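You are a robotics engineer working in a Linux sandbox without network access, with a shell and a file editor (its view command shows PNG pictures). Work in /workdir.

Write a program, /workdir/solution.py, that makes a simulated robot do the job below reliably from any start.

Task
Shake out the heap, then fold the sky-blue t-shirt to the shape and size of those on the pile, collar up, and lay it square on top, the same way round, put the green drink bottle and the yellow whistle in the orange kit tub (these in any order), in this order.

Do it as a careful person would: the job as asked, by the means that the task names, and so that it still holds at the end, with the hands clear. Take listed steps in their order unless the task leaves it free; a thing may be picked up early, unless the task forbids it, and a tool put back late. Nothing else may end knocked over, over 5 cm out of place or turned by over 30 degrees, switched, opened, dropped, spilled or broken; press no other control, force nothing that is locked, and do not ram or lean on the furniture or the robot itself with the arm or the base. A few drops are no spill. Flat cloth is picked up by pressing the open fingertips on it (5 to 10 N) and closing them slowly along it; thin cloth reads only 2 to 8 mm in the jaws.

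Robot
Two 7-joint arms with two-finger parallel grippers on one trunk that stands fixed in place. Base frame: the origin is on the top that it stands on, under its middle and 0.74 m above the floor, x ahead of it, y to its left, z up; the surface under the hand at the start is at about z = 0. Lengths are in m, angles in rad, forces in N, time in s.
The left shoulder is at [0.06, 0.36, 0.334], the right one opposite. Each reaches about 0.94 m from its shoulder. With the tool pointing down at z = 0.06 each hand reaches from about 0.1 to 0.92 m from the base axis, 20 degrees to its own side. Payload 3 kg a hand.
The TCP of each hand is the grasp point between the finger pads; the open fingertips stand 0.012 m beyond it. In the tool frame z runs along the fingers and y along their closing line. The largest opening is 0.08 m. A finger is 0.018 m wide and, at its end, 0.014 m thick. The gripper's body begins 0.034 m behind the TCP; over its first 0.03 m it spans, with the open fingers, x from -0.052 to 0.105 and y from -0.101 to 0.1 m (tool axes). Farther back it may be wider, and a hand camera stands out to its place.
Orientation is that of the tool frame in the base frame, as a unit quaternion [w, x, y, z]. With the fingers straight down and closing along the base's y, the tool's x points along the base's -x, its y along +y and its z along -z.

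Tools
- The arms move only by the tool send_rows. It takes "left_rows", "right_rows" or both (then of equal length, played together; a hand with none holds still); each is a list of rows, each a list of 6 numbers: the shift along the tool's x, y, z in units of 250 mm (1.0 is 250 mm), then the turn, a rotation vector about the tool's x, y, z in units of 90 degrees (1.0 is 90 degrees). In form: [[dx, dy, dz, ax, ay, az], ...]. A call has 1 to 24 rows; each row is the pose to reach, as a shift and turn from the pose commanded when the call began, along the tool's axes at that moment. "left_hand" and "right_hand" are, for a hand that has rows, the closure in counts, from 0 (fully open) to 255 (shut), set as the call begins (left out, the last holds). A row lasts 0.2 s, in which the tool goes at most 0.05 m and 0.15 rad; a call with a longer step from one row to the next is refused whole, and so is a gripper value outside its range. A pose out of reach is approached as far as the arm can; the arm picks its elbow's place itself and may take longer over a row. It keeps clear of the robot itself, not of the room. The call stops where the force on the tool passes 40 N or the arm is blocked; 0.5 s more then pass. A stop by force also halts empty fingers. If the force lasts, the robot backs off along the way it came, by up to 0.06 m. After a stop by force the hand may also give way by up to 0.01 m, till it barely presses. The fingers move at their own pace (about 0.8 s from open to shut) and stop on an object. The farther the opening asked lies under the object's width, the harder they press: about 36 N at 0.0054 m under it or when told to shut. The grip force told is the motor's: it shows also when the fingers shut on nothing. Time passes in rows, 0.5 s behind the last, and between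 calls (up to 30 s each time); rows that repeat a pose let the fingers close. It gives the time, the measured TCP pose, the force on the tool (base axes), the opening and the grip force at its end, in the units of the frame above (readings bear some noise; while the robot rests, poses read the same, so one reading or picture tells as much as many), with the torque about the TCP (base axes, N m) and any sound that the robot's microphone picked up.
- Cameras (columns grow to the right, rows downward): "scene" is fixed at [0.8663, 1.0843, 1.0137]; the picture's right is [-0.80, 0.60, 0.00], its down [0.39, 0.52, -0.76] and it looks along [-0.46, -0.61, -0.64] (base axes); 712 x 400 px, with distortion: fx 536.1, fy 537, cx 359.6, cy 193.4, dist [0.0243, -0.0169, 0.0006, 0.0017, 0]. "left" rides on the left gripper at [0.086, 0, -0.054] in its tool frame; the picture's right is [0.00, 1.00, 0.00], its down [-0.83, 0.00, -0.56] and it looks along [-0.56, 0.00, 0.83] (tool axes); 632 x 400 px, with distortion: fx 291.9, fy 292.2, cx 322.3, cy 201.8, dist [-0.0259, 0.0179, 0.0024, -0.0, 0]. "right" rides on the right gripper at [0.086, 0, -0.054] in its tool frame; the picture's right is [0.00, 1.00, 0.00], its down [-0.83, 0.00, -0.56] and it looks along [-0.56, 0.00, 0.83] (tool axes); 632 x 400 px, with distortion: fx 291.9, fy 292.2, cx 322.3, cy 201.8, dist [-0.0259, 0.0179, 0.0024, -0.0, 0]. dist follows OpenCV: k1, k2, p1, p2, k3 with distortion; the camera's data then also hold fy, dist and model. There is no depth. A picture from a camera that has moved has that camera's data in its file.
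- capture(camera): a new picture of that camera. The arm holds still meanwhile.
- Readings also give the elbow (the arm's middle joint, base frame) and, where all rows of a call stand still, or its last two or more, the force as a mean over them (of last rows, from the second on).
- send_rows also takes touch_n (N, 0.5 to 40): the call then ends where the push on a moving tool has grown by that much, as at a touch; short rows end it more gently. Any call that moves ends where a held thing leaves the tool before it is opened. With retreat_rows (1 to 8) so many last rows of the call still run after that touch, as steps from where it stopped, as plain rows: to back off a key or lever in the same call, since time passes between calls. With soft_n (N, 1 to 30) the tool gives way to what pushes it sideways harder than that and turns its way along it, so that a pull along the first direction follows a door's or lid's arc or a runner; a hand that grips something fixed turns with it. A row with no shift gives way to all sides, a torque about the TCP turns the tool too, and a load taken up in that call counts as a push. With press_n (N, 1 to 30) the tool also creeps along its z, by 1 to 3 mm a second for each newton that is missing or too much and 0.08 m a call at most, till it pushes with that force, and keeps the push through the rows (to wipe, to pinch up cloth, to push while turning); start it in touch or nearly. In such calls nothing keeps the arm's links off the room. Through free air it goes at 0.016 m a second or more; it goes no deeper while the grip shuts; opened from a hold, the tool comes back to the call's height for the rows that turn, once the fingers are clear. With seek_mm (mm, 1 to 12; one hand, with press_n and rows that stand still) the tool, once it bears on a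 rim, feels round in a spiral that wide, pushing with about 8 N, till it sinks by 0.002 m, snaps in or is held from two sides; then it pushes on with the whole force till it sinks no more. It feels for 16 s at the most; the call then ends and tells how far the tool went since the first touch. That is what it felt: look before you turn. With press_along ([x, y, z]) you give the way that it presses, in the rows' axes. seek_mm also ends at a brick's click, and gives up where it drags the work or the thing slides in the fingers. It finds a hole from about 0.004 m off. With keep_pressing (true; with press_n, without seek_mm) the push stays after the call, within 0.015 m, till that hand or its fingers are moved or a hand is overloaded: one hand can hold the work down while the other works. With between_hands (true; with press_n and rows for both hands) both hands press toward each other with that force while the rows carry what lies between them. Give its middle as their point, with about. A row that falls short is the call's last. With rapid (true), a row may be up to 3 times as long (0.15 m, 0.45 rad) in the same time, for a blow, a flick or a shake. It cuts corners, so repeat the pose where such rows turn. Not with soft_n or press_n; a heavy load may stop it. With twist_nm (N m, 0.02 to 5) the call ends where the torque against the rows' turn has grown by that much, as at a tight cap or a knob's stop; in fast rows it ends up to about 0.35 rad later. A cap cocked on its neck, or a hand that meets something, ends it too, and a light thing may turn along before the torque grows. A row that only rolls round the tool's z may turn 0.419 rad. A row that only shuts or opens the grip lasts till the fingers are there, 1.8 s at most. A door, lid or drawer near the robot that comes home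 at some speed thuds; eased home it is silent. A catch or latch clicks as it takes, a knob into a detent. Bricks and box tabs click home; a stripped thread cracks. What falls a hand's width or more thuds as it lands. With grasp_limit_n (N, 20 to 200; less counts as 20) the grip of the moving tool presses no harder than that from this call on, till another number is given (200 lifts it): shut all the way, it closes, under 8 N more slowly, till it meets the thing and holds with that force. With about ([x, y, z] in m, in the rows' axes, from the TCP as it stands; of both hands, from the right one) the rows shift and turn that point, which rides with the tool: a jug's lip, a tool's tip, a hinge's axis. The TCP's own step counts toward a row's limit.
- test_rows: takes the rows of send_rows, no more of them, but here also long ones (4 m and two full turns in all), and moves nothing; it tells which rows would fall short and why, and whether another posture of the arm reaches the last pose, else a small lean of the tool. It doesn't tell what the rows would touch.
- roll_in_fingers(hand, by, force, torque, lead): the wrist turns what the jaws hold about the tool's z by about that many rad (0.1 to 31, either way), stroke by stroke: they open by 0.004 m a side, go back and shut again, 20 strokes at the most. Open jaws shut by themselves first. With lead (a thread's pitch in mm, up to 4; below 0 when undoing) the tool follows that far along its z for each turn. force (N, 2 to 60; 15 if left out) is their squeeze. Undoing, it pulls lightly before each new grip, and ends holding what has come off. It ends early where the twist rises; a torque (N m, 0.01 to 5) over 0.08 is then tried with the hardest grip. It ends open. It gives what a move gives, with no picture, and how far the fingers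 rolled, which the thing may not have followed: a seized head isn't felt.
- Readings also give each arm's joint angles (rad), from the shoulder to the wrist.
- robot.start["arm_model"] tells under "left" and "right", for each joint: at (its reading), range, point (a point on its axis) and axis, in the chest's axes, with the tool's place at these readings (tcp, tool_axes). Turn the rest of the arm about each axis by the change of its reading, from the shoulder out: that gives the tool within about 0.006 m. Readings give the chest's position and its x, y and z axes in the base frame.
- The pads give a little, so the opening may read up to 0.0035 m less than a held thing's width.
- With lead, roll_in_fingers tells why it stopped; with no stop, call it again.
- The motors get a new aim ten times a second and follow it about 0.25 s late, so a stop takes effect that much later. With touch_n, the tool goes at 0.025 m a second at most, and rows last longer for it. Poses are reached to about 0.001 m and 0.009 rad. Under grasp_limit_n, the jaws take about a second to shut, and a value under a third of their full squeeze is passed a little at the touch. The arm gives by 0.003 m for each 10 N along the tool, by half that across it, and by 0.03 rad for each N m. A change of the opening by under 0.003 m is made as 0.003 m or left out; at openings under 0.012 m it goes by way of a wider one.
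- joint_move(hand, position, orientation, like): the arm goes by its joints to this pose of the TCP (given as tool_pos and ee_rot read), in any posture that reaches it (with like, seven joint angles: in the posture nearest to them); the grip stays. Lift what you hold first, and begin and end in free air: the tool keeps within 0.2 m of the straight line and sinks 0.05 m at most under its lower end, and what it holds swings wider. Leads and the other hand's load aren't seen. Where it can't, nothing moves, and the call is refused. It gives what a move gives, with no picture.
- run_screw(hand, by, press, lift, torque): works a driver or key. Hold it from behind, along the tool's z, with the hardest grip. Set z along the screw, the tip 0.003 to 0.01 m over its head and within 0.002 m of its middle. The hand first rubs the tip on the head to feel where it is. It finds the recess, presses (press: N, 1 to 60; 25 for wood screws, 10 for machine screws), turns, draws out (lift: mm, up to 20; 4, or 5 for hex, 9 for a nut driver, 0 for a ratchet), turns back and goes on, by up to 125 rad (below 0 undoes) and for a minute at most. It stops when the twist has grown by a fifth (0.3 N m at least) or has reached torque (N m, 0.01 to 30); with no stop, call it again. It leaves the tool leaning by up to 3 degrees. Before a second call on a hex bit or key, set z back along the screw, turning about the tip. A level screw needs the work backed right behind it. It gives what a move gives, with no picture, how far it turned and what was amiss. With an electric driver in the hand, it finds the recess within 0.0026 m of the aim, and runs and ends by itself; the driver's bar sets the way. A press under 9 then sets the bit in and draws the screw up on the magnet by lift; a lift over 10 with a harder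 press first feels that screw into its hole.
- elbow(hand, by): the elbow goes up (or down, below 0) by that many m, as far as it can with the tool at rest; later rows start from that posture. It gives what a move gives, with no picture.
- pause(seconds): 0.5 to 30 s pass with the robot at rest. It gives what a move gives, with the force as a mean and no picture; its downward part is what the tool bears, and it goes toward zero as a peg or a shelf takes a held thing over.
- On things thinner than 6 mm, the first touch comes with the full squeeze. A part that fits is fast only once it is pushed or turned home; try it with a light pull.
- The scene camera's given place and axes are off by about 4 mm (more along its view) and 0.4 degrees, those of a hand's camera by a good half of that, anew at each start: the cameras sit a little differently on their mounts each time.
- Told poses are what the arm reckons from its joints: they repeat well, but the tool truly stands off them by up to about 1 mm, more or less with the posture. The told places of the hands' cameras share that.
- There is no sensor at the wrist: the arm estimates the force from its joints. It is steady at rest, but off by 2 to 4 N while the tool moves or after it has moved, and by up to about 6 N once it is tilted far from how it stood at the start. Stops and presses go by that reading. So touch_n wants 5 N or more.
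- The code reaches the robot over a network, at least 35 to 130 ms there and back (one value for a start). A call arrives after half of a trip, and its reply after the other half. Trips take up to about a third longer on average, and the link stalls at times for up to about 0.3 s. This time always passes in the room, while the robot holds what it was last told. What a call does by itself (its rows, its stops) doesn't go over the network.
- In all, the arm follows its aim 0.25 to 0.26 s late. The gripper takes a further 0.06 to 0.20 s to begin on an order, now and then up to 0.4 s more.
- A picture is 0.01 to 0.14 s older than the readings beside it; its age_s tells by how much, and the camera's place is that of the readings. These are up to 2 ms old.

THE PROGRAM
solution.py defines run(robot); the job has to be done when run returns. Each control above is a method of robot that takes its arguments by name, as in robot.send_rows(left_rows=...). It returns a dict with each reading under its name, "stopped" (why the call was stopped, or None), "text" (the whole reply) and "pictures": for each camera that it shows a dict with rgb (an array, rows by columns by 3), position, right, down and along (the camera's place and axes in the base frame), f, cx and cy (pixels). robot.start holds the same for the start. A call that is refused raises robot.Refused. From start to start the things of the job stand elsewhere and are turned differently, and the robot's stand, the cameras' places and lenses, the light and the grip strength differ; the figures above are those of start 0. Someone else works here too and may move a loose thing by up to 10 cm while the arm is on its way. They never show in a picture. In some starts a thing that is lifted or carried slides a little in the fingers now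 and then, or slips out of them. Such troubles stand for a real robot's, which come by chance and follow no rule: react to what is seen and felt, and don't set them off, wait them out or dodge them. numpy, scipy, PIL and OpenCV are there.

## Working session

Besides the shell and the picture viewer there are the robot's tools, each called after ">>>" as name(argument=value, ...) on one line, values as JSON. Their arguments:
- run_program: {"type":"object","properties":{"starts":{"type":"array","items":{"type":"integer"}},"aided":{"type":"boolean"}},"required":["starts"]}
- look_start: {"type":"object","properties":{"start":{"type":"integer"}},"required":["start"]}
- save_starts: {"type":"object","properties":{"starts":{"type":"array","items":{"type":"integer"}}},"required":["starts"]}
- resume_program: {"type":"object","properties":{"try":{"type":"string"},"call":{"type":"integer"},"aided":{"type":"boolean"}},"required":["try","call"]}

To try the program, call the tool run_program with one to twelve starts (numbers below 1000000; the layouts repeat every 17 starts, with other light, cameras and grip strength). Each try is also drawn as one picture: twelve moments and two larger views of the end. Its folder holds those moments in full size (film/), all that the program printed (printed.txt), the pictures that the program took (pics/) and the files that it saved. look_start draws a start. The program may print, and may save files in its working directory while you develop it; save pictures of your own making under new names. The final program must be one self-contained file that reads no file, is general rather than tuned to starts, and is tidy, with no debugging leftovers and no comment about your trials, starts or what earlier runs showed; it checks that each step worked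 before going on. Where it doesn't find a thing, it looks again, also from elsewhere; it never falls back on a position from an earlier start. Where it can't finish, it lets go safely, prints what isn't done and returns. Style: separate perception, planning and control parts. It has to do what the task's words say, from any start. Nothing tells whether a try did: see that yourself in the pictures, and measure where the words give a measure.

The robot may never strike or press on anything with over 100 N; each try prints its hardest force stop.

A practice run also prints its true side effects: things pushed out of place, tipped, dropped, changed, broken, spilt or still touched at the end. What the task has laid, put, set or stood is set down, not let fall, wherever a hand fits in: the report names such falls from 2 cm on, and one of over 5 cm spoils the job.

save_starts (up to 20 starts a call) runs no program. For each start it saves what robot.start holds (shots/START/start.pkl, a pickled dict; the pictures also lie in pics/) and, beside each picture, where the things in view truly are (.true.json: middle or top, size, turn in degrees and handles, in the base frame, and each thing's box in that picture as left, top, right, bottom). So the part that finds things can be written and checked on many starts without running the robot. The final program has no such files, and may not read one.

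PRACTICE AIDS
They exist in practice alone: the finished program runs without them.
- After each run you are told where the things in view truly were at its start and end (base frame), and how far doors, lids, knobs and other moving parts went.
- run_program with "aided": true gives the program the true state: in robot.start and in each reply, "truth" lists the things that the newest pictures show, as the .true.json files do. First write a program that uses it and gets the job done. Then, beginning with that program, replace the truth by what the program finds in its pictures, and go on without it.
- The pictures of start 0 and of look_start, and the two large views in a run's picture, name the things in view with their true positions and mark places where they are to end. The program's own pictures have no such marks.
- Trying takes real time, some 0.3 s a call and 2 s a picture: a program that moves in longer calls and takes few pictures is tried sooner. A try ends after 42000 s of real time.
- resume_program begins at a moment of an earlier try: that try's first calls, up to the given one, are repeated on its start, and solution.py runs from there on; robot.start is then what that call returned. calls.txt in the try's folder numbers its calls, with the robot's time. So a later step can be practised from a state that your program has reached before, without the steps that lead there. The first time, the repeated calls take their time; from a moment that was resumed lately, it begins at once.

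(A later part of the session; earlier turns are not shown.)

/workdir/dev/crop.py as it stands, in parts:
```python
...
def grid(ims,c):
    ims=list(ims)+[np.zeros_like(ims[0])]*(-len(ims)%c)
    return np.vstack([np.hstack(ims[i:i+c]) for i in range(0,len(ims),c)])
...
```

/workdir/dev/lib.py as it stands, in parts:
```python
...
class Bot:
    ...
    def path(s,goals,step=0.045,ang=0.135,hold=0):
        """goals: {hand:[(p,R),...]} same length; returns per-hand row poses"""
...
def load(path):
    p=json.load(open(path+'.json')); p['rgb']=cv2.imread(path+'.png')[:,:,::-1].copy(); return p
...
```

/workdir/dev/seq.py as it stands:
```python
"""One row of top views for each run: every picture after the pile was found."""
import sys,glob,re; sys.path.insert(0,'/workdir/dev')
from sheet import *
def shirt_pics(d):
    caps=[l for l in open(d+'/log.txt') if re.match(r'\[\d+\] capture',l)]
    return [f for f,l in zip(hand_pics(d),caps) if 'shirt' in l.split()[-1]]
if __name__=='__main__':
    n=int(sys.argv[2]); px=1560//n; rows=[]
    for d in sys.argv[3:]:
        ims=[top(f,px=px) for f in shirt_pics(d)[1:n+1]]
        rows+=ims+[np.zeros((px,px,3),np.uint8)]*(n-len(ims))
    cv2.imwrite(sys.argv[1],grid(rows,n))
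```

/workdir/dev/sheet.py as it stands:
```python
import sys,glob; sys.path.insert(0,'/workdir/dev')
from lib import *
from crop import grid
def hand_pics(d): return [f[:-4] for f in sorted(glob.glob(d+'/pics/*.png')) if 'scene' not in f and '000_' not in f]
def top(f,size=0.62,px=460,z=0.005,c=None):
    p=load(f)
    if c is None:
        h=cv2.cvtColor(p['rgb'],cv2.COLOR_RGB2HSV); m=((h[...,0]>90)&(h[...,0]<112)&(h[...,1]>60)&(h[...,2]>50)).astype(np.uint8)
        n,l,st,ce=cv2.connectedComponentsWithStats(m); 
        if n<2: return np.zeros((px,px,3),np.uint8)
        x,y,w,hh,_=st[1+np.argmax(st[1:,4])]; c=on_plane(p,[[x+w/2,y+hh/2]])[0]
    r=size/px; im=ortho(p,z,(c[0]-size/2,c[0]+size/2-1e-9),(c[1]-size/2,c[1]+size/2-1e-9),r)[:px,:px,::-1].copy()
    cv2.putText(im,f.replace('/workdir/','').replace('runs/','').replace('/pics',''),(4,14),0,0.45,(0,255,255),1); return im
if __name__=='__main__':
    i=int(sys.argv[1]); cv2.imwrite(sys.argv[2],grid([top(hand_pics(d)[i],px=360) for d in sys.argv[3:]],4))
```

```bash
cd /workdir; for k in 1 2 3 8 12 16; do echo "=== $k"; grep -v "stops so far" runs/010_start$k/log.txt | awk '/^\[/{keep=0} /(_lay_by_hem\/_hang_and_lay t|comb_off|_turn_over t|squeeze.*t=|stack\/_pull|_nudge\/_pull t|look\/travel)/{keep=1} keep&&/^\[|^         h0/' | sed -n '/_lay_by_hem/,$p' | sed -E 's/ real=[0-9]+//; s/ F=\[[^]]*\]//g; s/0\.([0-9]{3})/\1/g; s/STOP.*/STOP/' | cut -c1-170 | head -$([ $k = 3 ] && echo 60 || echo 22); done
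```

```text
=== 1
[40] spread/_lay_by_hem/_hang_and_lay t=72.2 L=[616 088 479] g=0046 R=[ 433 -134  479] g=0031
         h0 [426, -141, 469] h1 [626, 106, 472] s2 [672, 097, 136] s3 [0.38, -156, 154] n [0.55, -021, 063] open 0.15 top 483
[41] spread/_lay_by_hem/_hang_and_lay t=76.7 L=[406 263 0.02 ] g=0046 R=[221 039 019] g=0031
         h0 [215, 032, 009] h1 [417, 281, 012] s2 [702, 136, 001] s3 [417, -194, 003] n [597, -055, 002] open 0.89 top 034
[42] spread/_lay_by_hem/comb_off t=78.3 L=[369 293 0.04 ] g=0175 R=[184 0.07  0.04 ] g=0181
         h0 [191, 057, 003] h1 [398, 297, 002] s2 [701, 137, 001] s3 [398, -183, 003] n [588, -056, 003] open 0.91 top 031
[43] look/travel t=81.8 L=[0.52  043 535] g=0.08 R=[ 369 -461  0.33 ] g=0.08
[47] fold/_turn_over/let_go/squeeze t=88.2 L=[217 052 015] g=0396 R=[ 391 -0.18   015] g=0395
         h0 [192, 059, 009] h1 [398, 297, 002] s2 [699, 138, 001] s3 [402, -181, 001] n [588, -056, 003] open 0.91 top 031
[51] fold/_turn_over/let_go/squeeze t=94.8 L=[216 051 015] g=0398 R=[ 393 -0.18   016] g=0394
         h0 [0.19, 057, 008] h1 [398, 297, 002] s2 [699, 138, 001] s3 [403, -0.18, 002] n [588, -056, 003] open 0.91 top 031
[53] set_down/let_go/squeeze t=96.9 L=[216 051 064] g=0399 R=[ 393 -181  065] g=0395
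=== 2
[42] spread/_lay_by_hem/_hang_and_lay t=72.8 L=[ 586 -032  0.48 ] g=0031 R=[ 407 -261  0.48 ] g=0026
         h0 [399, -0.27, 469] h1 [592, -023, 466] s2 [564, 032, 141] s3 [452, -355, 168] n [513, -155, 059] open 0.17 top 0.48
[43] spread/_lay_by_hem/_hang_and_lay t=77.0 L=[368 141 019] g=0031 R=[ 186 -089  0.02 ] g=0026
         h0 [178, -097, 009] h1 [375, 151, 005] s2 [656, 006, 009] s3 [384, -0.33, 003] n [559, -181, 002] open 0.89 top 036
[44] spread/_lay_by_hem/comb_off t=78.6 L=[331 171 039] g=018 R=[ 148 -0.06   0.04 ] g=0176
         h0 [159, -091, 002] h1 [357, 152, 001] s2 [644, 024, 009] s3 [383, -326, 003] n [563, -175, 002] open 0.93 top 032
[45] look/travel t=81.7 L=[369 459 331] g=0799 R=[ 493 -084  534] g=0794
[51] _turn_over/g/pinch/squeeze t=89.8 L=[ 178 -087  015] g=0018 R=[ 378 -0.32   015] g=0011
         h0 [168, -079, 001] h1 [357, 152, 001] s2 [644, 024, 009] s3 [386, -324, 001] n [563, -175, 002] open 0.92 top 031
[52] fold/_turn_over/let_go/squeeze t=92.1 L=[ 179 -086  015] g=0396 R=[ 377 -0.32   015] g=0396
         h0 [173, -068, 006] h1 [357, 152, 001] s2 [644, 024, 009] s3 [396, -0.31, 001] n [563, -175, 002] open 0.9 top 031
[56] _turn_over/g/pinch/squeeze t=99.5 L=[ 179 -088  015] g=0.0 R=[ 377 -321  015] g=0.0
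         h0 [163, -082, 001] h1 [357, 152, 001] s2 [644, 024, 009] s3 [385, -322, 001] n [563, -175, 002] open 0.92 top 031
[57] fold/_turn_over/let_go/squeeze t=102.2 L=[ 179 -088  014] g=0396 R=[ 376 -0.32   015] g=0398
         h0 [174, -066, 001] h1 [357, 152, 001] s2 [644, 024, 009] s3 [398, -305, 001] n [563, -175, 002] open 0.89 top 031
[59] set_down/let_go/squeeze t=104.1 L=[ 179 -086  061] g=0.04 R=[ 377 -0.32   062] g=0.04
=== 3
[37] spread/_lay_by_hem/_hang_and_lay t=66.2 L=[594 046 479] g=0033 R=[ 0.44  -197  479] g=0041
         h0 [432, -207, 464] h1 [0.6, 055, 468] s2 [639, 062, 145] s3 [386, -189, 174] n [535, -092, 075] open 0.16 top 0.48
[38] spread/_lay_by_hem/_hang_and_lay t=70.6 L=[0.37  0.19  019] g=0033 R=[ 217 -052  018] g=0041
         h0 [209, -063, 003] h1 [375, 199, 008] s2 [653, 093, 011] s3 [416, -269, 003] n [585, -113, 002] open 0.87 top 031
[39] spread/_lay_by_hem/comb_off t=72.1 L=[329 217 039] g=0174 R=[ 177 -026  038] g=0181
         h0 [177, -041, 002] h1 [351, 215, 002] s2 [639, 0.1, 011] s3 [389, -258, 003] n [587, -125, 005] open 0.9 top 031
[40] look/travel t=75.7 L=[369 0.46  0.33 ] g=0799 R=[ 504 -019  535] g=0795
[47] _turn_over/g/pinch/squeeze t=84.7 L=[ 205 -017  016] g=0033 R=[ 403 -237  016] g=0026
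         h0 [199, -014, 002] h1 [351, 215, 002] s2 [639, 0.1, 011] s3 [409, -242, 006] n [587, -125, 005] open 0.86 top 031
[48] fold/_turn_over t=86.9 L=[233 026 021] g=0033 R=[ 508 -083  021] g=0026
         h0 [228, 029, 007] h1 [351, 216, 001] s2 [639, 0.1, 011] s3 [514, -088, 011] n [588, -126, 005] open 0.7 top 033
[49] fold/_turn_over/comb_off t=88.5 L=[261 065 041] g=0185 R=[ 535 -043  0.04 ] g=0178
         h0 [243, 061, 027] h1 [359, 231, 002] s2 [643, 104, 0.01] s3 [536, -056, 021] n [601, -109, 003] open 0.68 top 038
[50] look/travel t=91.3 L=[0.37  0.46  328] g=0799 R=[ 501 -023  534] g=0799
         h0 [232, 055, 027] h1 [359, 231, 002] s2 [643, 104, 0.01] s3 [534, -056, 021] n [601, -109, 003] open 0.68 top 0.04
[54] fold/_turn_over/let_go/squeeze t=98.3 L=[364 207 015] g=0389 R=[624 0.1   017] g=0389
         h0 [232, 055, 027] h1 [352, 231, 002] s2 [644, 106, 003] s3 [534, -056, 021] n [601, -109, 003] open 0.69 top 0.04
[61] _turn_over/g/pinch/squeeze t=108.9 L=[352 191 016] g=0044 R=[613 082 017] g=0048 STOP
         h0 [232, 054, 027] h1 [336, 206, 005] s2 [626, 081, 002] s3 [534, -056, 021] n [601, -109, 003] open 0.66 top 0.04
[62] fold/_turn_over t=111.1 L=[305 122 021] g=0044 R=[ 495 -085  022] g=0048
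         h0 [0.23, 053, 027] h1 [293, 139, 011] s2 [511, -087, 007] s3 [524, -068, 008] n [599, -116, 003] open 0.46 top 0.04
[63] fold/_turn_over/comb_off t=112.8 L=[276 082 0.04 ] g=0174 R=[ 468 -126  0.04 ] g=0178
         h0 [209, 022, 027] h1 [279, 113, 012] s2 [489, -122, 022] s3 [506, -095, 013] n [0.58, -146, 003] open 0.46 top 042
[64] look/travel t=116.0 L=[369 0.46  328] g=0799 R=[ 499 -026  535] g=0799
         h0 [209, 022, 027] h1 [279, 113, 012] s2 [489, -114, 026] s3 [506, -095, 013] n [0.58, -146, 003] open 0.46 top 041
[69] _turn_over/g/pinch/squeeze t=123.2 L=[ 0.59  -086  018] g=0041 R=[ 477 -192  017] g=0044
         h0 [0.21, 021, 027] h1 [284, 116, 012] s2 [487, -113, 027] s3 [506, -096, 014] n [561, -133, 018] open 0.44 top 042
[70] fold/_turn_over t=126.8 L=[314 113 026] g=0041 R=[ 246 -027  026] g=0044
         h0 [194, 001, 027] h1 [273, 116, 013] s2 [357, 072, 009] s3 [316, 029, 027] n [299, 061, 031] open 0.24 top 042
[71] fold/_turn_over/comb_off t=129.1 L=[273 141 044] g=0181 R=[208 001 045] g=0174
         h0 [162, 024, 022] h1 [249, 133, 012] s2 [334, 086, 009] s3 [292, 045, 028] n [0.27, 089, 043] open 0.25 top 053
[72] look/travel t=132.2 L=[381 024 334] g=0795 R=[ 0.37  -0.46   329] g=0799
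         h0 [162, 024, 024] h1 [249, 133, 012] s2 [334, 086, 009] s3 [291, 044, 026] n [263, 087, 042] open 0.25 top 046
[75] stack/_pull/g/pinch t=135.9 R=[ 314 -067  0.02 ] g=0.05
         h0 [162, 024, 023] h1 [249, 133, 012] s2 [333, 086, 009] s3 [291, 044, 026] n [0.26, 085, 041] open 0.25 top 046
[76] _pull/g/pinch/squeeze t=137.4 R=[ 294 -052  0.02 ] g=0078
         h0 [0.16, 025, 023] h1 [252, 136, 012] s2 [333, 085, 009] s3 [289, 045, 026] n [259, 088, 041] open 0.23 top 045
[77] stack/_pull t=142.8 R=[ 0.52  -393  089] g=0078
         h0 [371, -426, 025] h1 [362, -264, 011] s2 [456, -275, 012] s3 [431, -317, 056] n [366, -329, 0.02] open 0.23 top 101
[78] stack/_pull t=144.6 R=[ 633 -423  073] g=0074
         h0 [494, -484, 066] h1 [423, -343, 035] s2 [511, -316, 054] s3 [525, -376, 068] n [459, -407, 0.05] open 0.25 top 0.09
[79] stack/_pull/comb_off t=146.1 R=[ 679 -406  093] g=0178
         h0 [0.54, -0.49, 073] h1 [443, -359, 052] s2 [529, -321, 058] s3 [553, -378, 068] n [493, -0.42, 057] open 0.27 top 094
[80] look/travel t=148.8 L=[369 0.46  328] g=0795 R=[ 625 -379  363] g=0799
         h0 [0.54, -489, 073] h1 [443, -358, 052] s2 [529, -321, 058] s3 [553, -379, 068] n [492, -0.42, 057] open 0.27 top 093
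[84] _pull/g/pinch/squeeze t=154.8 R=[ 474 -381  067] g=0052
         h0 [0.54, -489, 073] h1 [0.46, -387, 067] s2 [528, -321, 059] s3 [552, -378, 067] n [493, -421, 057] open 0.27 top 091
[85] stack/_nudge/_pull t=155.7 R=[ 462 -355  073] g=0052
         h0 [539, -484, 072] h1 [448, -359, 072] s2 [527, -308, 059] s3 [547, -375, 065] n [481, -406, 057] open 0.27 top 097
[86] stack/_nudge/_pull/comb_off t=157.3 R=[ 0.44  -313  093] g=0181
         h0 [539, -484, 072] h1 [434, -318, 062] s2 [529, -304, 054] s3 [546, -373, 064] n [474, -394, 056] open 0.27 top 086
[87] look/travel t=161.2 L=[369 0.46  328] g=0795 R=[ 625 -378  364] g=0795
         h0 [539, -484, 072] h1 [434, -319, 062] s2 [529, -304, 054] s3 [546, -373, 064] n [474, -394, 056] open 0.27 top 086
=== 8
[49] spread/_lay_by_hem/_hang_and_lay t=79.5 L=[588 038 479] g=0031 R=[ 409 -194  477] g=0026
         h0 [402, -203, 467] h1 [596, 049, 471] s2 [524, 105, 139] s3 [461, -275, 166] n [503, -067, 059] open 0.15 top 483
[50] spread/_lay_by_hem/_hang_and_lay t=83.9 L=[373 206 019] g=0031 R=[ 195 -024  017] g=0026
         h0 [188, -031, 006] h1 [381, 216, 011] s2 [659, 081, 001] s3 [398, -264, 006] n [564, -103, 002] open 0.88 top 036
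[51] spread/_lay_by_hem/comb_off t=85.5 L=[336 234 039] g=018 R=[157 006 037] g=0175
         h0 [168, -018, 002] h1 [364, 232, 002] s2 [658, 082, 001] s3 [0.39, -259, 006] n [562, -104, 002] open 0.9 top 036
[52] look/travel t=88.8 L=[369 0.46  329] g=0801 R=[ 492 -016  533] g=0801
[56] fold/_turn_over/let_go/squeeze t=94.6 L=[ 186 -0.01   015] g=0399 R=[ 0.38  -247  015] g=0401
         h0 [169, -017, 002] h1 [364, 232, 002] s2 [658, 082, 001] s3 [392, -257, 005] n [562, -104, 002] open 0.9 top 036
[63] _turn_over/g/pinch/squeeze t=104.2 L=[196 003 015] g=0036 R=[ 0.39  -235  015] g=0044
         h0 [188, 007, 001] h1 [363, 232, 003] s2 [657, 083, 001] s3 [401, -0.24, 0.01] n [562, -104, 002] open 0.88 top 035
[64] fold/_turn_over t=107.0 L=[242 062 021] g=0036 R=[ 0.52  -067  021] g=0024
         h0 [234, 067, 007] h1 [363, 232, 002] s2 [657, 083, 001] s3 [533, -073, 016] n [563, -103, 002] open 0.68 top 037
[65] fold/_turn_over/comb_off t=108.6 L=[272 0.1   041] g=0175 R=[ 549 -029  0.04 ] g=0173
         h0 [0.27, 098, 019] h1 [367, 234, 002] s2 [657, 084, 001] s3 [0.55, -063, 013] n [568, -0.1, 002] open 0.67 top 036
[66] look/travel t=112.4 L=[0.37 0.46 0.33] g=0801 R=[ 501 -009  534] g=0801
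[70] _turn_over/g/pinch/squeeze t=118.7 L=[361 209 015] g=0024 R=[0.63  081 014] g=0019
         h0 [267, 097, 019] h1 [356, 213, 008] s2 [652, 079, 004] s3 [0.55, -062, 013] n [568, -099, 002] open 0.65 top 036
[71] fold/_turn_over t=121.3 L=[313 148 021] g=0024 R=[ 505 -079  021] g=0019
         h0 [265, 096, 019] h1 [308, 152, 015] s2 [527, -082, 015] s3 [544, -068, 012] n [567, -0.1, 002] open 0.5 top 043
[72] fold/_turn_over/comb_off t=123.0 L=[284 0.11  041] g=0184 R=[ 475 -118  0.04 ] g=0179
         h0 [253, 0.08, 019] h1 [284, 122, 013] s2 [504, -111, 025] s3 [0.53, -088, 011] n [555, -121, 002] open 0.51 top 037
=== 12
[40] spread/_lay_by_hem/_hang_and_lay t=67.5 L=[634 018 0.48 ] g=0036 R=[ 0.51  -245  478] g=0027
         h0 [505, -255, 469] h1 [636, 027, 0.46] s2 [686, 078, 157] s3 [453, -274, 153] n [581, -092, 064] open 0.16 top 482
[41] spread/_lay_by_hem/_hang_and_lay t=72.5 L=[0.39  136 022] g=0033 R=[ 265 -124  023] g=0027
         h0 [259, -134, 014] h1 [392, 145, 002] s2 [0.71, 089, 006] s3 [0.52, -322, 015] n [666, -132, 001] open 0.92 top 032
[42] spread/_lay_by_hem/comb_off t=74.0 L=[347 157 042] g=0174 R=[ 221 -104  042] g=0177
         h0 [243, -0.13, 003] h1 [382, 148, 001] s2 [0.71, 089, 006] s3 [0.52, -323, 015] n [666, -132, 001] open 0.93 top 032
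[43] look/travel t=77.5 L=[369 0.46  329] g=0801 R=[ 555 -0.07   534] g=0801
         h0 [243, -0.13, 003] h1 [382, 148, 001] s2 [0.71, 089, 006] s3 [521, -323, 015] n [666, -132, 001] open 0.93 top 032
[45] look/travel t=79.0 L=[369 0.46  329] g=0801 R=[ 573 -0.07   615] g=0801
[50] look/travel t=83.0 L=[369 0.46  329] g=0801 R=[ 506 -043  534] g=0801
[54] _turn_over/g/pinch/squeeze t=89.0 L=[ 265 -111  015] g=0027 R=[ 521 -301  014] g=0045
         h0 [254, -107, 007] h1 [382, 148, 001] s2 [0.71, 089, 006] s3 [527, -302, 007] n [666, -132, 001] open 0.9 top 032
[55] fold/_turn_over t=91.6 L=[ 294 -041  025] g=0024 R=[ 609 -098  024] g=0042
         h0 [284, -037, 017] h1 [382, 148, 001] s2 [0.71, 089, 006] s3 [614, -099, 017] n [663, -128, 001] open 0.71 top 037
[56] fold/_turn_over/comb_off t=93.2 L=[314 003 045] g=0174 R=[ 628 -054  044] g=0183
         h0 [299, -005, 017] h1 [382, 148, 001] s2 [0.71, 089, 006] s3 [631, -073, 016] n [662, -127, 002] open 0.71 top 037
[57] look/travel t=95.6 L=[368 0.46  329] g=0798 R=[ 568 -069  534] g=0801
[59] look/travel t=97.1 L=[368 0.46  329] g=0798 R=[ 588 -028  615] g=0801
[64] look/travel t=101.9 L=[512 009 534] g=0798 R=[ 0.37  -462  327] g=0801
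[68] _turn_over/g/pinch/squeeze t=108.6 L=[688 069 015] g=0051 R=[382 124 015] g=003
         h0 [297, -003, 017] h1 [371, 0.13, 001] s2 [696, 065, 004] s3 [631, -073, 016] n [662, -127, 002] open 0.68 top 037
[69] fold/_turn_over t=111.0 L=[ 0.6   -128  026] g=003 R=[355 063 026] g=003
=== 16
[37] spread/_lay_by_hem/_hang_and_lay t=69.5 L=[593 039 478] g=0024 R=[ 405 -177  475] g=0028
         h0 [403, -191, 455] h1 [607, 041, 458] s2 [661, 025, 155] s3 [0.34, -176, 158] n [523, -073, 065] open 0.16 top 477
[38] spread/_lay_by_hem/_hang_and_lay t=74.1 L=[386 218 019] g=0024 R=[206 005 017] g=0028
         h0 [205, -011, 001] h1 [401, 219, 004] s2 [669, 099, 016] s3 [373, -222, 003] n [573, -106, 002] open 0.84 top 028
[39] spread/_lay_by_hem/comb_off t=76.4 L=[351 251 0.04 ] g=0174 R=[0.17  035 033] g=0178
         h0 [179, 012, 012] h1 [378, 0.24, 015] s2 [658, 109, 016] s3 [346, -204, 003] n [565, -108, 003] open 0.87 top 029
[40] look/travel t=82.8 L=[371 461 331] g=0.08 R=[ 495 -001  532] g=0.08
[44] _hang_and_lay/set_down/let_go/squeeze t=89.2 L=[373 228 019] g=0398 R=[196 034 015] g=0396
         h0 [174, 016, 017] h1 [378, 241, 017] s2 [658, 109, 016] s3 [346, -204, 003] n [565, -108, 003] open 0.88 top 029
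[46] look/travel t=94.5 L=[0.49  003 535] g=0798 R=[ 0.37  -0.46   329] g=0796
[50] _hang_and_lay/g/pinch/squeeze t=101.0 L=[387 221 015] g=0038 R=[197 016 015] g=0032 STOP
         h0 [187, 006, 003] h1 [392, 228, 015] s2 [657, 109, 016] s3 [346, -204, 003] n [564, -108, 003] open 0.87 top 029
[51] spread/_lay_by_hem/_hang_and_lay t=104.1 L=[594 0.04  479] g=0038 R=[ 406 -176  0.48 ] g=0031
         h0 [396, -187, 468] h1 [599, 047, 479] s2 [692, 026, 172] s3 [0.4, -0.15, 164] n [569, -095, 088] open 0.22 top 487
[52] spread/_lay_by_hem/_hang_and_lay t=108.6 L=[388 218 019] g=0038 R=[201 001 019] g=0031
         h0 [191, -0.01, 007] h1 [393, 225, 019] s2 [673, 116, 013] s3 [403, -183, 012] n [0.6, -121, 002] open 0.91 top 035
[53] spread/_lay_by_hem/comb_off t=110.2 L=[352 249 039] g=0179 R=[164 032 038] g=0181
         h0 [162, 0.01, 003] h1 [348, 259, 018] s2 [659, 132, 013] s3 [395, -173, 012] n [592, -106, 002] open 0.94 top 035
[54] look/travel t=113.9 L=[371 461 0.33 ] g=0799 R=[497 001 534] g=0.08
[58] _turn_over/g/pinch/squeeze t=121.9 L=[196 031 015] g=0026 R=[ 386 -169  016] g=0026
         h0 [177, 035, 001] h1 [348, 259, 019] s2 [659, 132, 013] s3 [397, -0.17, 0.0] n [592, -106, 002] open 0.92 top 024
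[59] fold/_turn_over t=124.8 L=[233 084 022] g=0024 R=[ 483 -035  021] g=0026
```

```bash
cd /workdir; python3 - <<'E'
import sys; sys.path.insert(0,'dev')
from seq import *
ims=[]
for k,idx,size in ((3,(3,4,5),.46),(8,(3,4,6),.46),(12,(-4,-3,-2),.46),(16,(5,6,7),.46)):
    P=shirt_pics(f'runs/010_start{k}')
    for i in idx: ims.append(top(P[i],size=size if i==idx[0] else .36,px=500))
cv2.imwrite('viz/a.png',grid(ims,3))
E
```

```text
(no output)
```

View /workdir/viz/a.png

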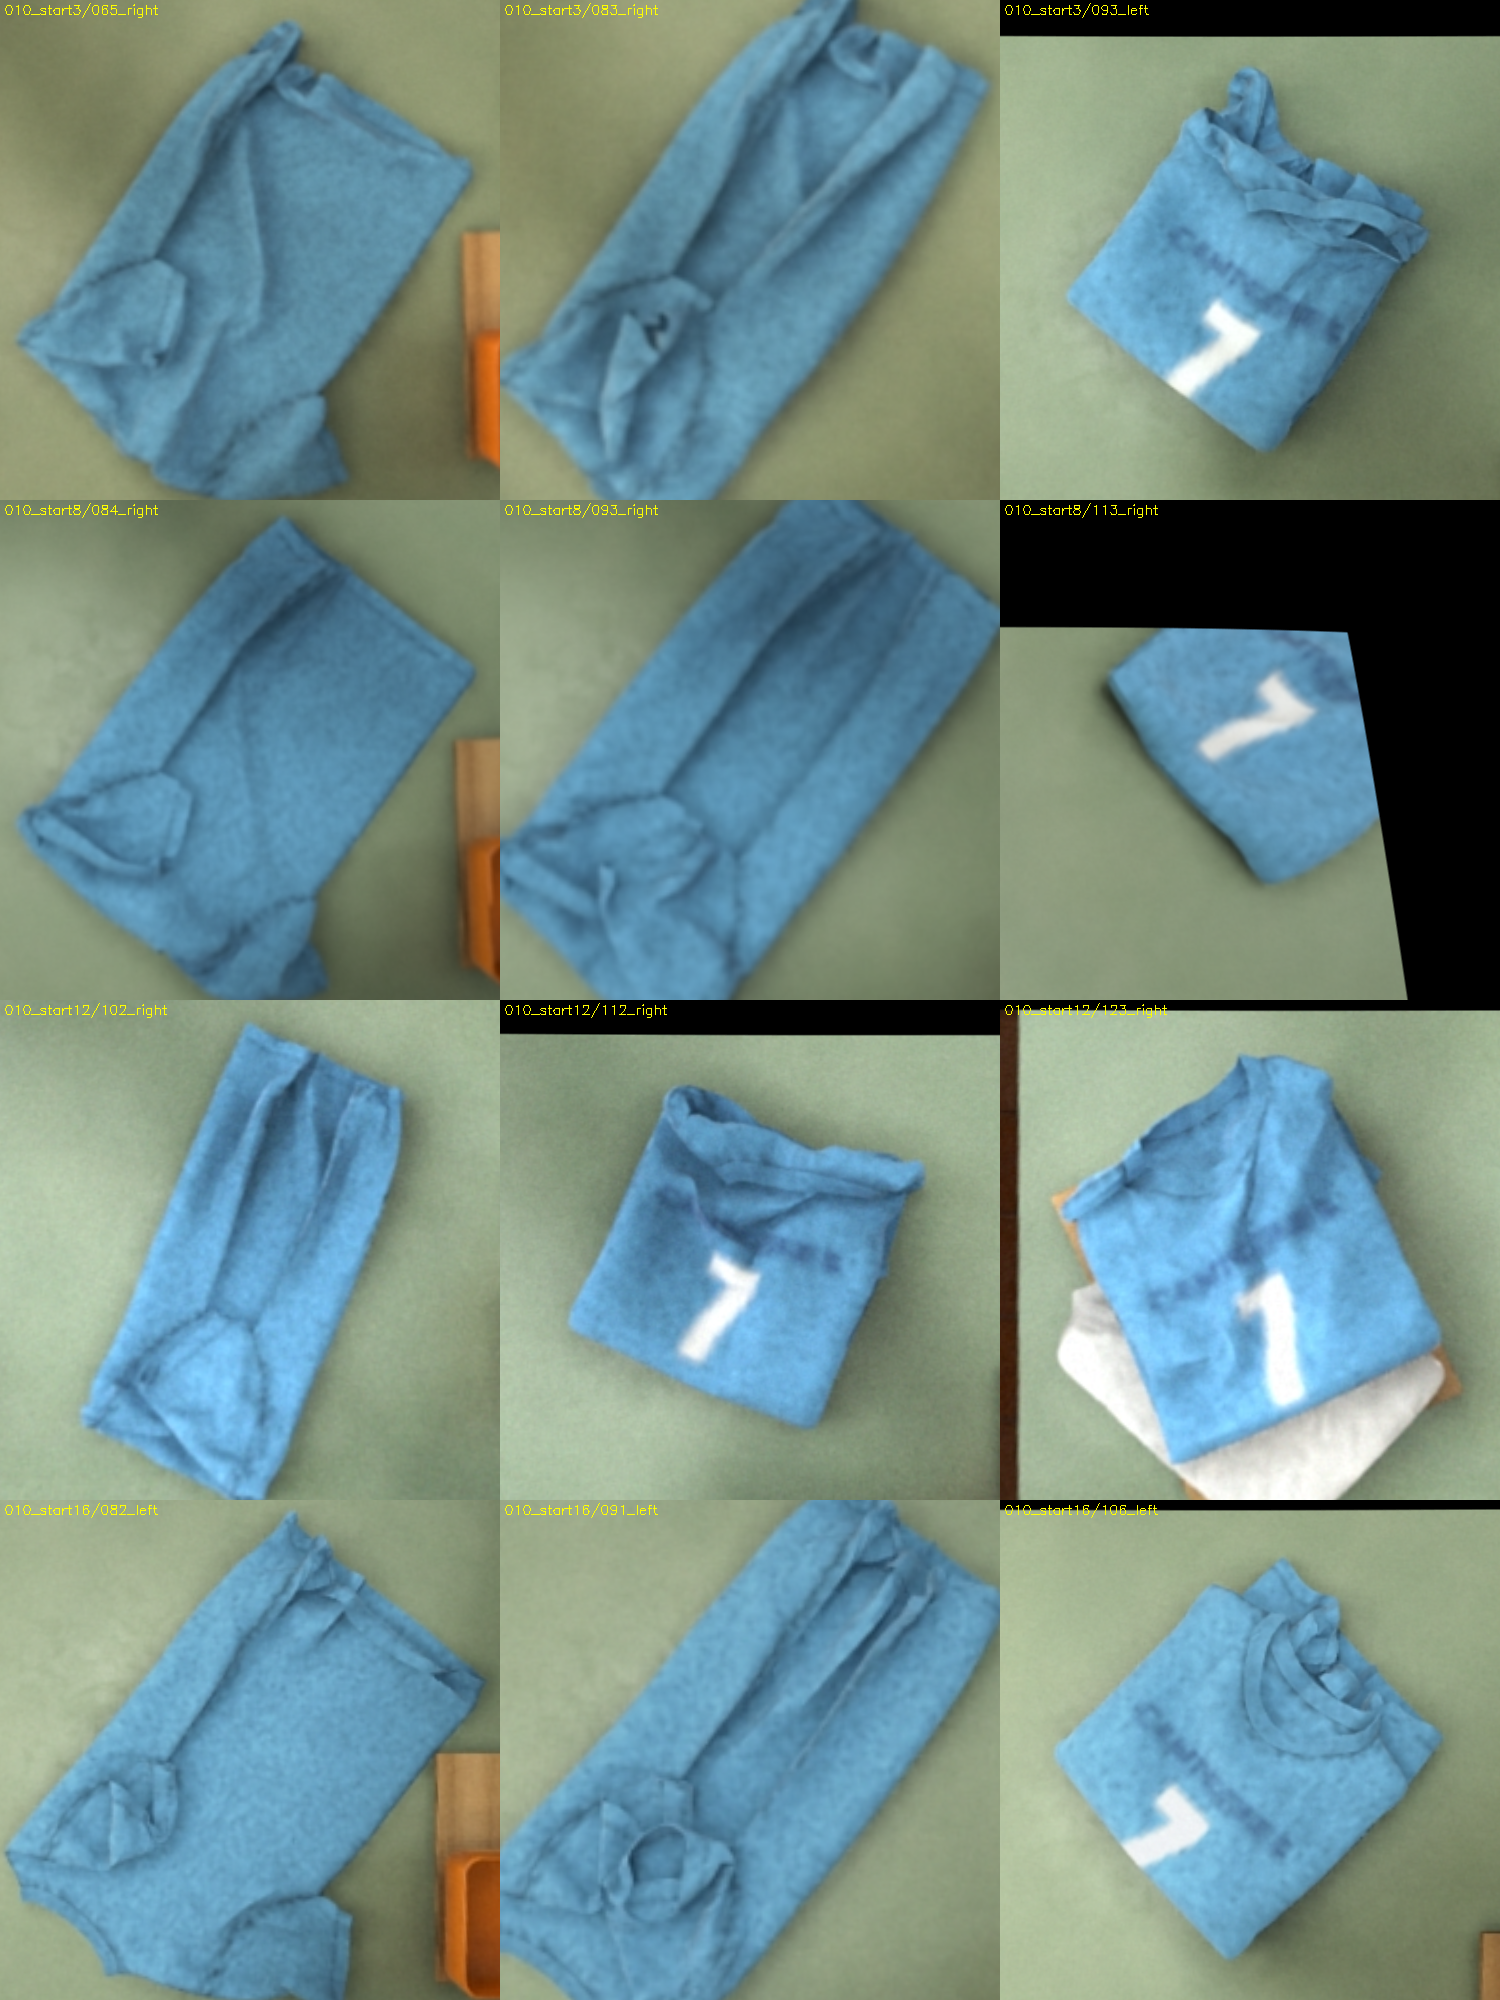

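```bash
cd /workdir; python3 - <<'E'
import pickle,numpy as np
np.set_printoptions(precision=2,suppress=True,linewidth=200)
for s in (0,2,5):
    d=pickle.load(open(f'shots/{s}/start.pkl','rb'))
    for h in ('left','right'):
        m=d['arm_model'][h]; print(s,h,np.array(m['range']).T.tolist(), np.array(m['at']), np.array(m['point'])[0])
E
for k in 2 5 6 7 8 10 12 13 14 16; do echo "== $k"; grep -v "^         h0" runs/010_start$k/log.txt | grep -v "^      \['stops so far" | grep -B1 -A0 -E "out of reach|joint_move" | grep -v "^--" | sed -E 's/ real=[0-9]+//; s/ F=\[[^]]*\]//g; s/ g=[0-9.]+//g; s/out of reach, approached as far as the arm can: row [0-9]+//g; s/\(1 is at the shoulder\)//g; s/, .stops so far.*//' | cut -c1-200 | head -14; done
```

```text
0 left [[-2.86234, -1.72788, -2.86234, 0.10472, -2.86234, -0.57596, -3.64774], [2.86234, 1.72788, 2.86234, 3.03687, 2.86234, 3.12414, 2.07694]] [-0.55 -0.71  0.01  2.7   0.01  1.15 -0.55] [0.06 0.36 0.  ]
0 right [[-2.86234, -1.72788, -2.86234, 0.10472, -2.86234, -0.57596, -3.64774], [2.86234, 1.72788, 2.86234, 3.03687, 2.86234, 3.12414, 2.07694]] [ 0.53  0.35  0.31  1.66 -0.11  1.15  0.86] [ 0.06 -0.36  0.  ]
2 left [[-2.86234, -1.72788, -2.86234, 0.10472, -2.86234, -0.57596, -3.64774], [2.86234, 1.72788, 2.86234, 3.03687, 2.86234, 3.12414, 2.07694]] [ 0.14 -0.53  0.07  2.53  0.04  1.14  0.19] [0.06 0.36 0.  ]
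2 right [[-2.86234, -1.72788, -2.86234, 0.10472, -2.86234, -0.57596, -3.64774], [2.86234, 1.72788, 2.86234, 3.03687, 2.86234, 3.12414, 2.07694]] [ 0.38  0.01  0.08  2.1  -0.    1.03  0.46] [ 0.06 -0.36  0.  ]
5 left [[-2.86234, -1.72788, -2.86234, 0.10472, -2.86234, -0.57596, -3.64774], [2.86234, 1.72788, 2.86234, 3.03687, 2.86234, 3.12414, 2.07694]] [-0.21 -0.53 -0.02  2.55 -0.01  1.13 -0.22] [0.06 0.36 0.  ]
5 right [[-2.86234, -1.72788, -2.86234, 0.10472, -2.86234, -0.57596, -3.64774], [2.86234, 1.72788, 2.86234, 3.03687, 2.86234, 3.12414, 2.07694]] [ 0.63  0.36  0.1   1.67 -0.04  1.11  0.74] [ 0.06 -0.36  0.  ]
== 2
[34] pinch/hover/travel t=57.0 L=[ 0.607 -0.054  0.196] R=[ 0.335 -0.011  0.191]
      ['left hand  (row 12: joint 1 at its end ; short by 0.03 m and 0.175 rad)']
[35] pinch/hover/travel t=57.7 L=[ 0.607 -0.054  0.196]
      ['left hand  (row 1: joint 1 at its end ; short by 0.009 m and 0.052 rad)']
[36] g/pinch/hover/travel/_repose t=63.2 L=[ 0.62 -0.08  0.19] joint_move
== 5
[65] spread/_lay_by_hem/_hang_and_lay t=89.3 L=[0.592 0.042 0.559] R=[ 0.391 -0.173  0.569]
      ['left hand  (row 1: joint 1 at its end ; short by 0.011 m and 0.0 rad)']
[76] spread/_shake_out/_hang_and_lay t=114.2 L=[ 0.629 -0.043  0.104] R=[ 0.291 -0.057  0.093]
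      ['left hand  (row 14: joint 1 at its end ; short by 0.018 m and 0.0 rad)']
[89] pinch/hover/travel t=133.5 L=[ 0.397 -0.018  0.316] R=[ 0.554 -0.203  0.235]
      ['left hand  (row 8: the arm would meet the other arm; short by 0.013 m and 0.017 rad)']
[97] spread/_shake_out/_hang_and_lay t=152.2 L=[ 0.656 -0.028  0.119] R=[ 0.265 -0.056  0.094]
      ['left hand  (row 14: joint 1 at its end ; short by 0.04 m and 0.0 rad)']
[101] look/travel t=156.6 L=[ 0.657 -0.025  0.152] R=[ 0.264 -0.057  0.189]
      ['left hand  (row 1: joint 1 at its end ; short by 0.04 m and 0.0 rad)']
[112] pinch/hover/travel t=175.2 L=[ 0.32  -0.036  0.392] R=[ 0.448 -0.251  0.26 ]
      ['left hand  (row 6: the arm would meet the other arm; short by 0.034 m and 0.035 rad)']
[119] spread/_shake_out/_hang_and_lay t=197.7 L=[ 0.659 -0.027  0.121] R=[ 0.26  -0.056  0.093]
      ['left hand  (row 14: joint 1 at its end ; short by 0.043 m and 0.0 rad)']
== 6
[67] pinch/hover/travel t=111.0 L=[0.371 0.403 0.298] R=[ 0.505 -0.015  0.473]
      ['right hand  (row 2: joint 1 at its end ; short by 0.018 m and 0.122 rad)'
[69] pinch/hover/travel t=113.1 R=[ 0.51  -0.013  0.466]
      ['right hand  (row 1: joint 1 at its end ; short by 0.028 m and 0.192 rad)'
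[70] g/pinch/hover/travel/_repose t=117.6 R=[0.606 0.103 0.19 ] joint_move
== 7
[52] pinch/hover/travel t=100.8 L=[ 0.391 -0.043  0.322] R=[ 0.519 -0.208  0.234]
      ['left hand  (row 8: the arm would meet the other arm; short by 0.027 m and 0.035 rad)']
[59] spread/_lay_by_hem/_hang_and_lay t=114.9 L=[0.67  0.043 0.45 ] R=[ 0.508 -0.198  0.436]
      ['left hand  (row 7: joint 1 at its end ; short by 0.042 m and 0.035 rad)']
[79] spread/_shake_out/_hang_and_lay t=167.4 L=[ 0.66  -0.023  0.114] R=[ 0.259 -0.047  0.093]
      ['left hand  (row 14: joint 1 at its end ; short by 0.032 m and 0.0 rad)']
[85] pinch/hover/travel t=176.3 L=[0.372 0.417 0.317] R=[ 0.537 -0.066  0.519]
      ['right hand  (row 1: joint 1 at its end ; short by 0.015 m and 0.122 rad)']
[87] pinch/hover/travel t=179.5 R=[ 0.539 -0.067  0.515]
      ['right hand  (row 1: joint 1 at its end ; short by 0.025 m and 0.209 rad)']
[88] g/pinch/hover/travel/_repose t=185.6 R=[ 0.681 -0.028  0.19 ] joint_move
[92] spread/_shake_out/_hang_and_lay t=196.8 L=[ 0.292 -0.05   0.218] R=[ 0.681 -0.027  0.273]
      ['left hand  (row 4: the arm would meet the other arm; short by 0.057 m and 0.0 rad)']
[112] spread/_shake_out/_hang_and_lay t=237.3 L=[ 0.689 -0.002  0.135] R=[ 0.231 -0.006  0.13 ]
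== 8
[39] pinch/hover/travel t=60.5 L=[ 0.605 -0.056  0.192] R=[0.333 0.001 0.19 ]
      ['left hand  (row 12: joint 1 at its end ; short by 0.016 m and 0.087 rad)']
[40] pinch/hover/travel t=61.3 L=[ 0.606 -0.055  0.192]
      ['left hand  (row 1: joint 1 at its end ; short by 0.005 m and 0.035 rad)']
[41] g/pinch/hover/travel/_repose t=68.4 L=[ 0.613 -0.069  0.19 ] joint_move
[87] stack/_pull t=151.2 R=[ 0.282 -0.121  0.112]
      ["right hand  (row 8: the arm would meet the robot's body; short by 0.014 m and 0.0 rad)"
== 10
[73] spread/_lay_by_hem/_hang_and_lay t=113.9 L=[ 0.581 -0.009  0.502] R=[ 0.424 -0.25   0.57 ]
      ['left hand  (row 1: joint 1 at its end ; short by 0.067 m and 0.035 rad)'
[104] spread/_shake_out/_hang_and_lay t=157.2 L=[0.301 0.065 0.399] R=[0.633 0.006 0.401]
      ['right hand  (row 13: joint 1 at its end ; short by 0.006 m and 0.0 rad)'
[105] spread/_shake_out/_hang_and_lay t=157.9 L=[0.311 0.064 0.49 ] R=[0.632 0.006 0.411]
      ['right hand  (row 1: joint 1 at its end ; short by 0.079 m and 0.0 rad)'
[110] look/travel t=166.9 L=[0.35  0.225 0.248] R=[ 0.647 -0.004  0.31 ]
      ['right hand  (row 6: joint 1 at its end ; short by 0.024 m and 0.209 rad)'
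[111] look/travel t=167.7 R=[ 0.646 -0.003  0.311]
      ['right hand  (row 1: joint 1 at its end ; short by 0.024 m and 0.209 rad)'
[112] look/travel/_repose t=171.6 R=[ 0.672 -0.015  0.534] joint_move
[127] spread/_shake_out/_hang_and_lay t=196.9 L=[0.302 0.065 0.4  ] R=[0.636 0.004 0.4  ]
      ['right hand  (row 3: joint 1 at its end ; short by 0.004 m and 0.0 rad)'
[128] spread/_shake_out/_hang_and_lay t=197.8 L=[0.311 0.065 0.49 ] R=[0.635 0.005 0.404]
== 12
[71] look/travel t=114.8 L=[ 0.552 -0.088  0.209] R=[0.355 0.01  0.22 ]
      ['left hand  (row 4: the arm would meet the other arm; short by 0.022 m and 0.122 rad)', 'right hand  (row 4: the arm would meet the other arm; short by 0.034 m and 0.052 rad)'
[72] look/travel t=115.6 R=[0.355 0.011 0.219]
      ['right hand  (row 1: the arm would meet the other arm; short by 0.064 m and 0.087 rad)'
[73] look/travel/_repose t=118.8 R=[ 0.569 -0.066  0.535] joint_move
== 13
[35] spread/_shake_out/_hang_and_lay t=52.5 L=[ 0.248 -0.115  0.456] R=[ 0.668 -0.115  0.489]
      ['left hand  (row 1: the arm would meet the other arm; short by 0.034 m and 0.0 rad)']
[65] spread/_shake_out/_hang_and_lay t=116.0 L=[ 0.286 -0.081  0.4  ] R=[ 0.635 -0.117  0.401]
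      ['left hand  (row 16: the arm would meet the other arm; short by 0.036 m and 0.14 rad)'
[70] look/travel t=123.6 L=[ 0.312 -0.064  0.231] R=[ 0.592 -0.174  0.213]
      ['left hand  (row 3: the arm would meet the other arm; short by 0.021 m and 0.017 rad)'
[71] look/travel t=125.5 L=[ 0.38  -0.015  0.336]
      ['left hand  (row 3: the arm would meet the other arm; short by 0.061 m and 0.07 rad)'
[72] look/travel/_repose t=128.1 L=[0.51  0.075 0.535] joint_move
[76] pinch/hover/travel t=137.0 L=[ 0.316 -0.045  0.257] R=[ 0.598 -0.125  0.213]
      ['left hand  (row 10: the arm would meet the other arm; short by 0.014 m and 0.017 rad)'
[83] spread/_shake_out/_hang_and_lay t=152.1 L=[ 0.241 -0.116  0.421] R=[ 0.674 -0.117  0.489]
      ['left hand  (row 1: the arm would meet the other arm; short by 0.07 m and 0.0 rad)'
[103] spread/_shake_out/_hang_and_lay t=182.4 L=[ 0.225 -0.115  0.444] R=[ 0.695 -0.115  0.49 ]
== 14
[102] spread/_shake_out/_hang_and_lay t=189.1 L=[0.672 0.206 0.274] R=[0.241 0.218 0.243]
      ['right hand  (row 4: the arm would meet the other arm; short by 0.03 m and 0.0 rad)'
[104] spread/_shake_out/_hang_and_lay/set_down t=193.5 R=[0.241 0.217 0.16 ]
      ['right hand  (row 3: the arm would meet the other arm; short by 0.024 m and 0.0 rad)'
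== 16
[75] look/travel t=159.7 L=[0.297 0.188 0.045] R=[0.2   0.061 0.118]
      ["left hand  (row 1: the arm would meet the robot's body; short by 0.072 m and 0.07 rad)"
[76] look/travel t=160.5 L=[0.297 0.188 0.045]
      ["left hand  (row 1: the arm would meet the robot's body; short by 0.073 m and 0.07 rad)"
[77] look/travel/_repose t=161.9 L=[0.298 0.214 0.025] STOP=stopped (left hand): the force on the tool passed its limit at 51 N (the readings are from after the stop); the commanded pose is now the me
```

```bash
cd /workdir; python3 - <<'E'
import sys; sys.path.insert(0,'dev')
from seq import *
ims=[];n=8;px=195
for k in (5,7,10,13,14):
    d=f'runs/010_start{k}'
    caps=[l for l in open(d+'/log.txt') if re.match(r'\[\d+\] capture',l)]
    P=[f for f,l in zip(hand_pics(d),caps) if 'shirt/look' in l.split()[-1]]
    print(k,len(P))
    r=[top(f,px=px,size=.7) for f in P[:16]]; r+=[np.zeros((px,px,3),np.uint8)]*(-len(r)%n); ims+=r
cv2.imwrite('viz/a.png',grid(ims,n))
E
for k in 14 10; do grep -E ">> (find_hem|farthest|pinch|plan_)|drag/g/pinch t" runs/010_start$k/log.txt | cut -c1-170 | head -24; done
```

```text
5 22
7 10
10 15
13 13
14 11
  >> plan_folding_site Frame(origin=array([0.29, 0.13]), angle=np.float64(-0.6526884918226283))
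  >> farthest_corners [(array([0.44 , 0.162]), array([ 0.53 , -0.848])), (array([ 0.559, -0.052]), array([0.049, 0.999]))]
  >> plan_first_site (Frame(origin=array([ 0.46, -0.09]), angle=np.float64(1.5707963267948966)), 1)
  >> pinch True
  >> find_hem None
  >> farthest_corners [(array([0.227, 0.234]), array([ 0.739, -0.673])), (array([ 0.613, -0.016]), array([-0.655,  0.756]))]
[40] _shake_out/_drag/g/pinch t=64.8 real=1174 L=[0.601 0.006 0.015] F=[0 1 9] g=0.0499
  >> pinch True
  >> find_hem None
  >> farthest_corners [(array([0.232, 0.237]), array([ 0.74 , -0.673])), (array([0.653, 0.1  ]), array([-0.93 ,  0.367]))]
[50] _shake_out/_drag/g/pinch t=82.7 real=1487 L=[0.632 0.11  0.015] F=[-2  1  8] g=0.0497
  >> pinch True
  >> find_hem None
  >> farthest_corners [(array([0.241, 0.251]), array([ 0.654, -0.756])), (array([ 0.49 , -0.074]), array([-0.123,  0.992]))]
[65] _shake_out/_drag/g/pinch t=109.5 real=1982 R=[ 0.485 -0.042  0.014] F=[ 0 -2 10] g=0.0497
  >> pinch True
  >> find_hem None
  >> farthest_corners [(array([0.256, 0.242]), array([ 0.283, -0.959])), (array([ 0.306, -0.189]), array([0.167, 0.986]))]
[73] _shake_out/_drag/g/pinch t=128.5 real=2315 R=[0.261 0.216 0.015] F=[ 1 -5 10] g=0.0497
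  >> pinch True
  >> find_hem None
  >> farthest_corners [(array([0.294, 0.224]), array([ 0.812, -0.584])), (array([ 0.302, -0.184]), array([0.416, 0.909]))]
  >> plan_first_site (Frame(origin=array([ 0.46, -0.09]), angle=np.float64(1.5707963267948966)), 1)
  >> pinch False
  >> plan_folding_site Frame(origin=array([0.25, 0.04]), angle=np.float64(-0.5902632032332837))
  >> farthest_corners [(array([ 0.135, -0.528]), array([ 0.965, -0.263])), (array([ 0.375, -0.47 ]), array([-0.952, -0.307]))]
[30] _shake_out/_drag/g/pinch t=35.8 real=184 R=[ 0.345 -0.481  0.018] F=[2 0 5] g=0.0502
  >> pinch True
  >> farthest_corners [(array([0.347, 0.13 ]), array([-0.912, -0.411])), (array([ 0.401, -0.146]), array([-0.685,  0.729]))]
  >> plan_first_site (Frame(origin=array([0.48, 0.09]), angle=np.float64(-1.7453292519943295)), 1)
  >> pinch False
  >> farthest_corners [(array([0.305, 0.134]), array([ 0.427, -0.904])), (array([ 0.401, -0.146]), array([-0.673,  0.74 ]))]
  >> plan_first_site (Frame(origin=array([0.48, 0.09]), angle=np.float64(-1.7453292519943295)), 1)
  >> pinch False
  >> farthest_corners [(array([0.307, 0.136]), array([ 0.466, -0.885])), (array([ 0.401, -0.147]), array([-0.604,  0.797]))]
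  >> plan_first_site (Frame(origin=array([0.48, 0.09]), angle=np.float64(-1.7453292519943295)), 1)
  >> pinch False
  >> farthest_corners [(array([0.307, 0.136]), array([ 0.535, -0.845])), (array([ 0.401, -0.148]), array([-0.646,  0.763]))]
  >> plan_first_site (Frame(origin=array([0.48, 0.09]), angle=np.float64(-1.7453292519943295)), 1)
  >> pinch True
  >> find_hem [array([0.559, 0.009]), array([0.251, 0.055])]
  >> pinch True
  >> find_hem None
  >> farthest_corners [(array([0.488, 0.05 ]), array([ 0.979, -0.203])), (array([ 0.698, -0.123]), array([-0.912,  0.41 ]))]
  >> plan_first_site (Frame(origin=array([0.48, 0.09]), angle=np.float64(-1.7453292519943295)), 1)
  >> pinch True
  >> find_hem None
  >> farthest_corners [(array([0.645, 0.074]), array([-0.704, -0.71 ])), (array([0.285, 0.02 ]), array([0.82 , 0.572]))]
```

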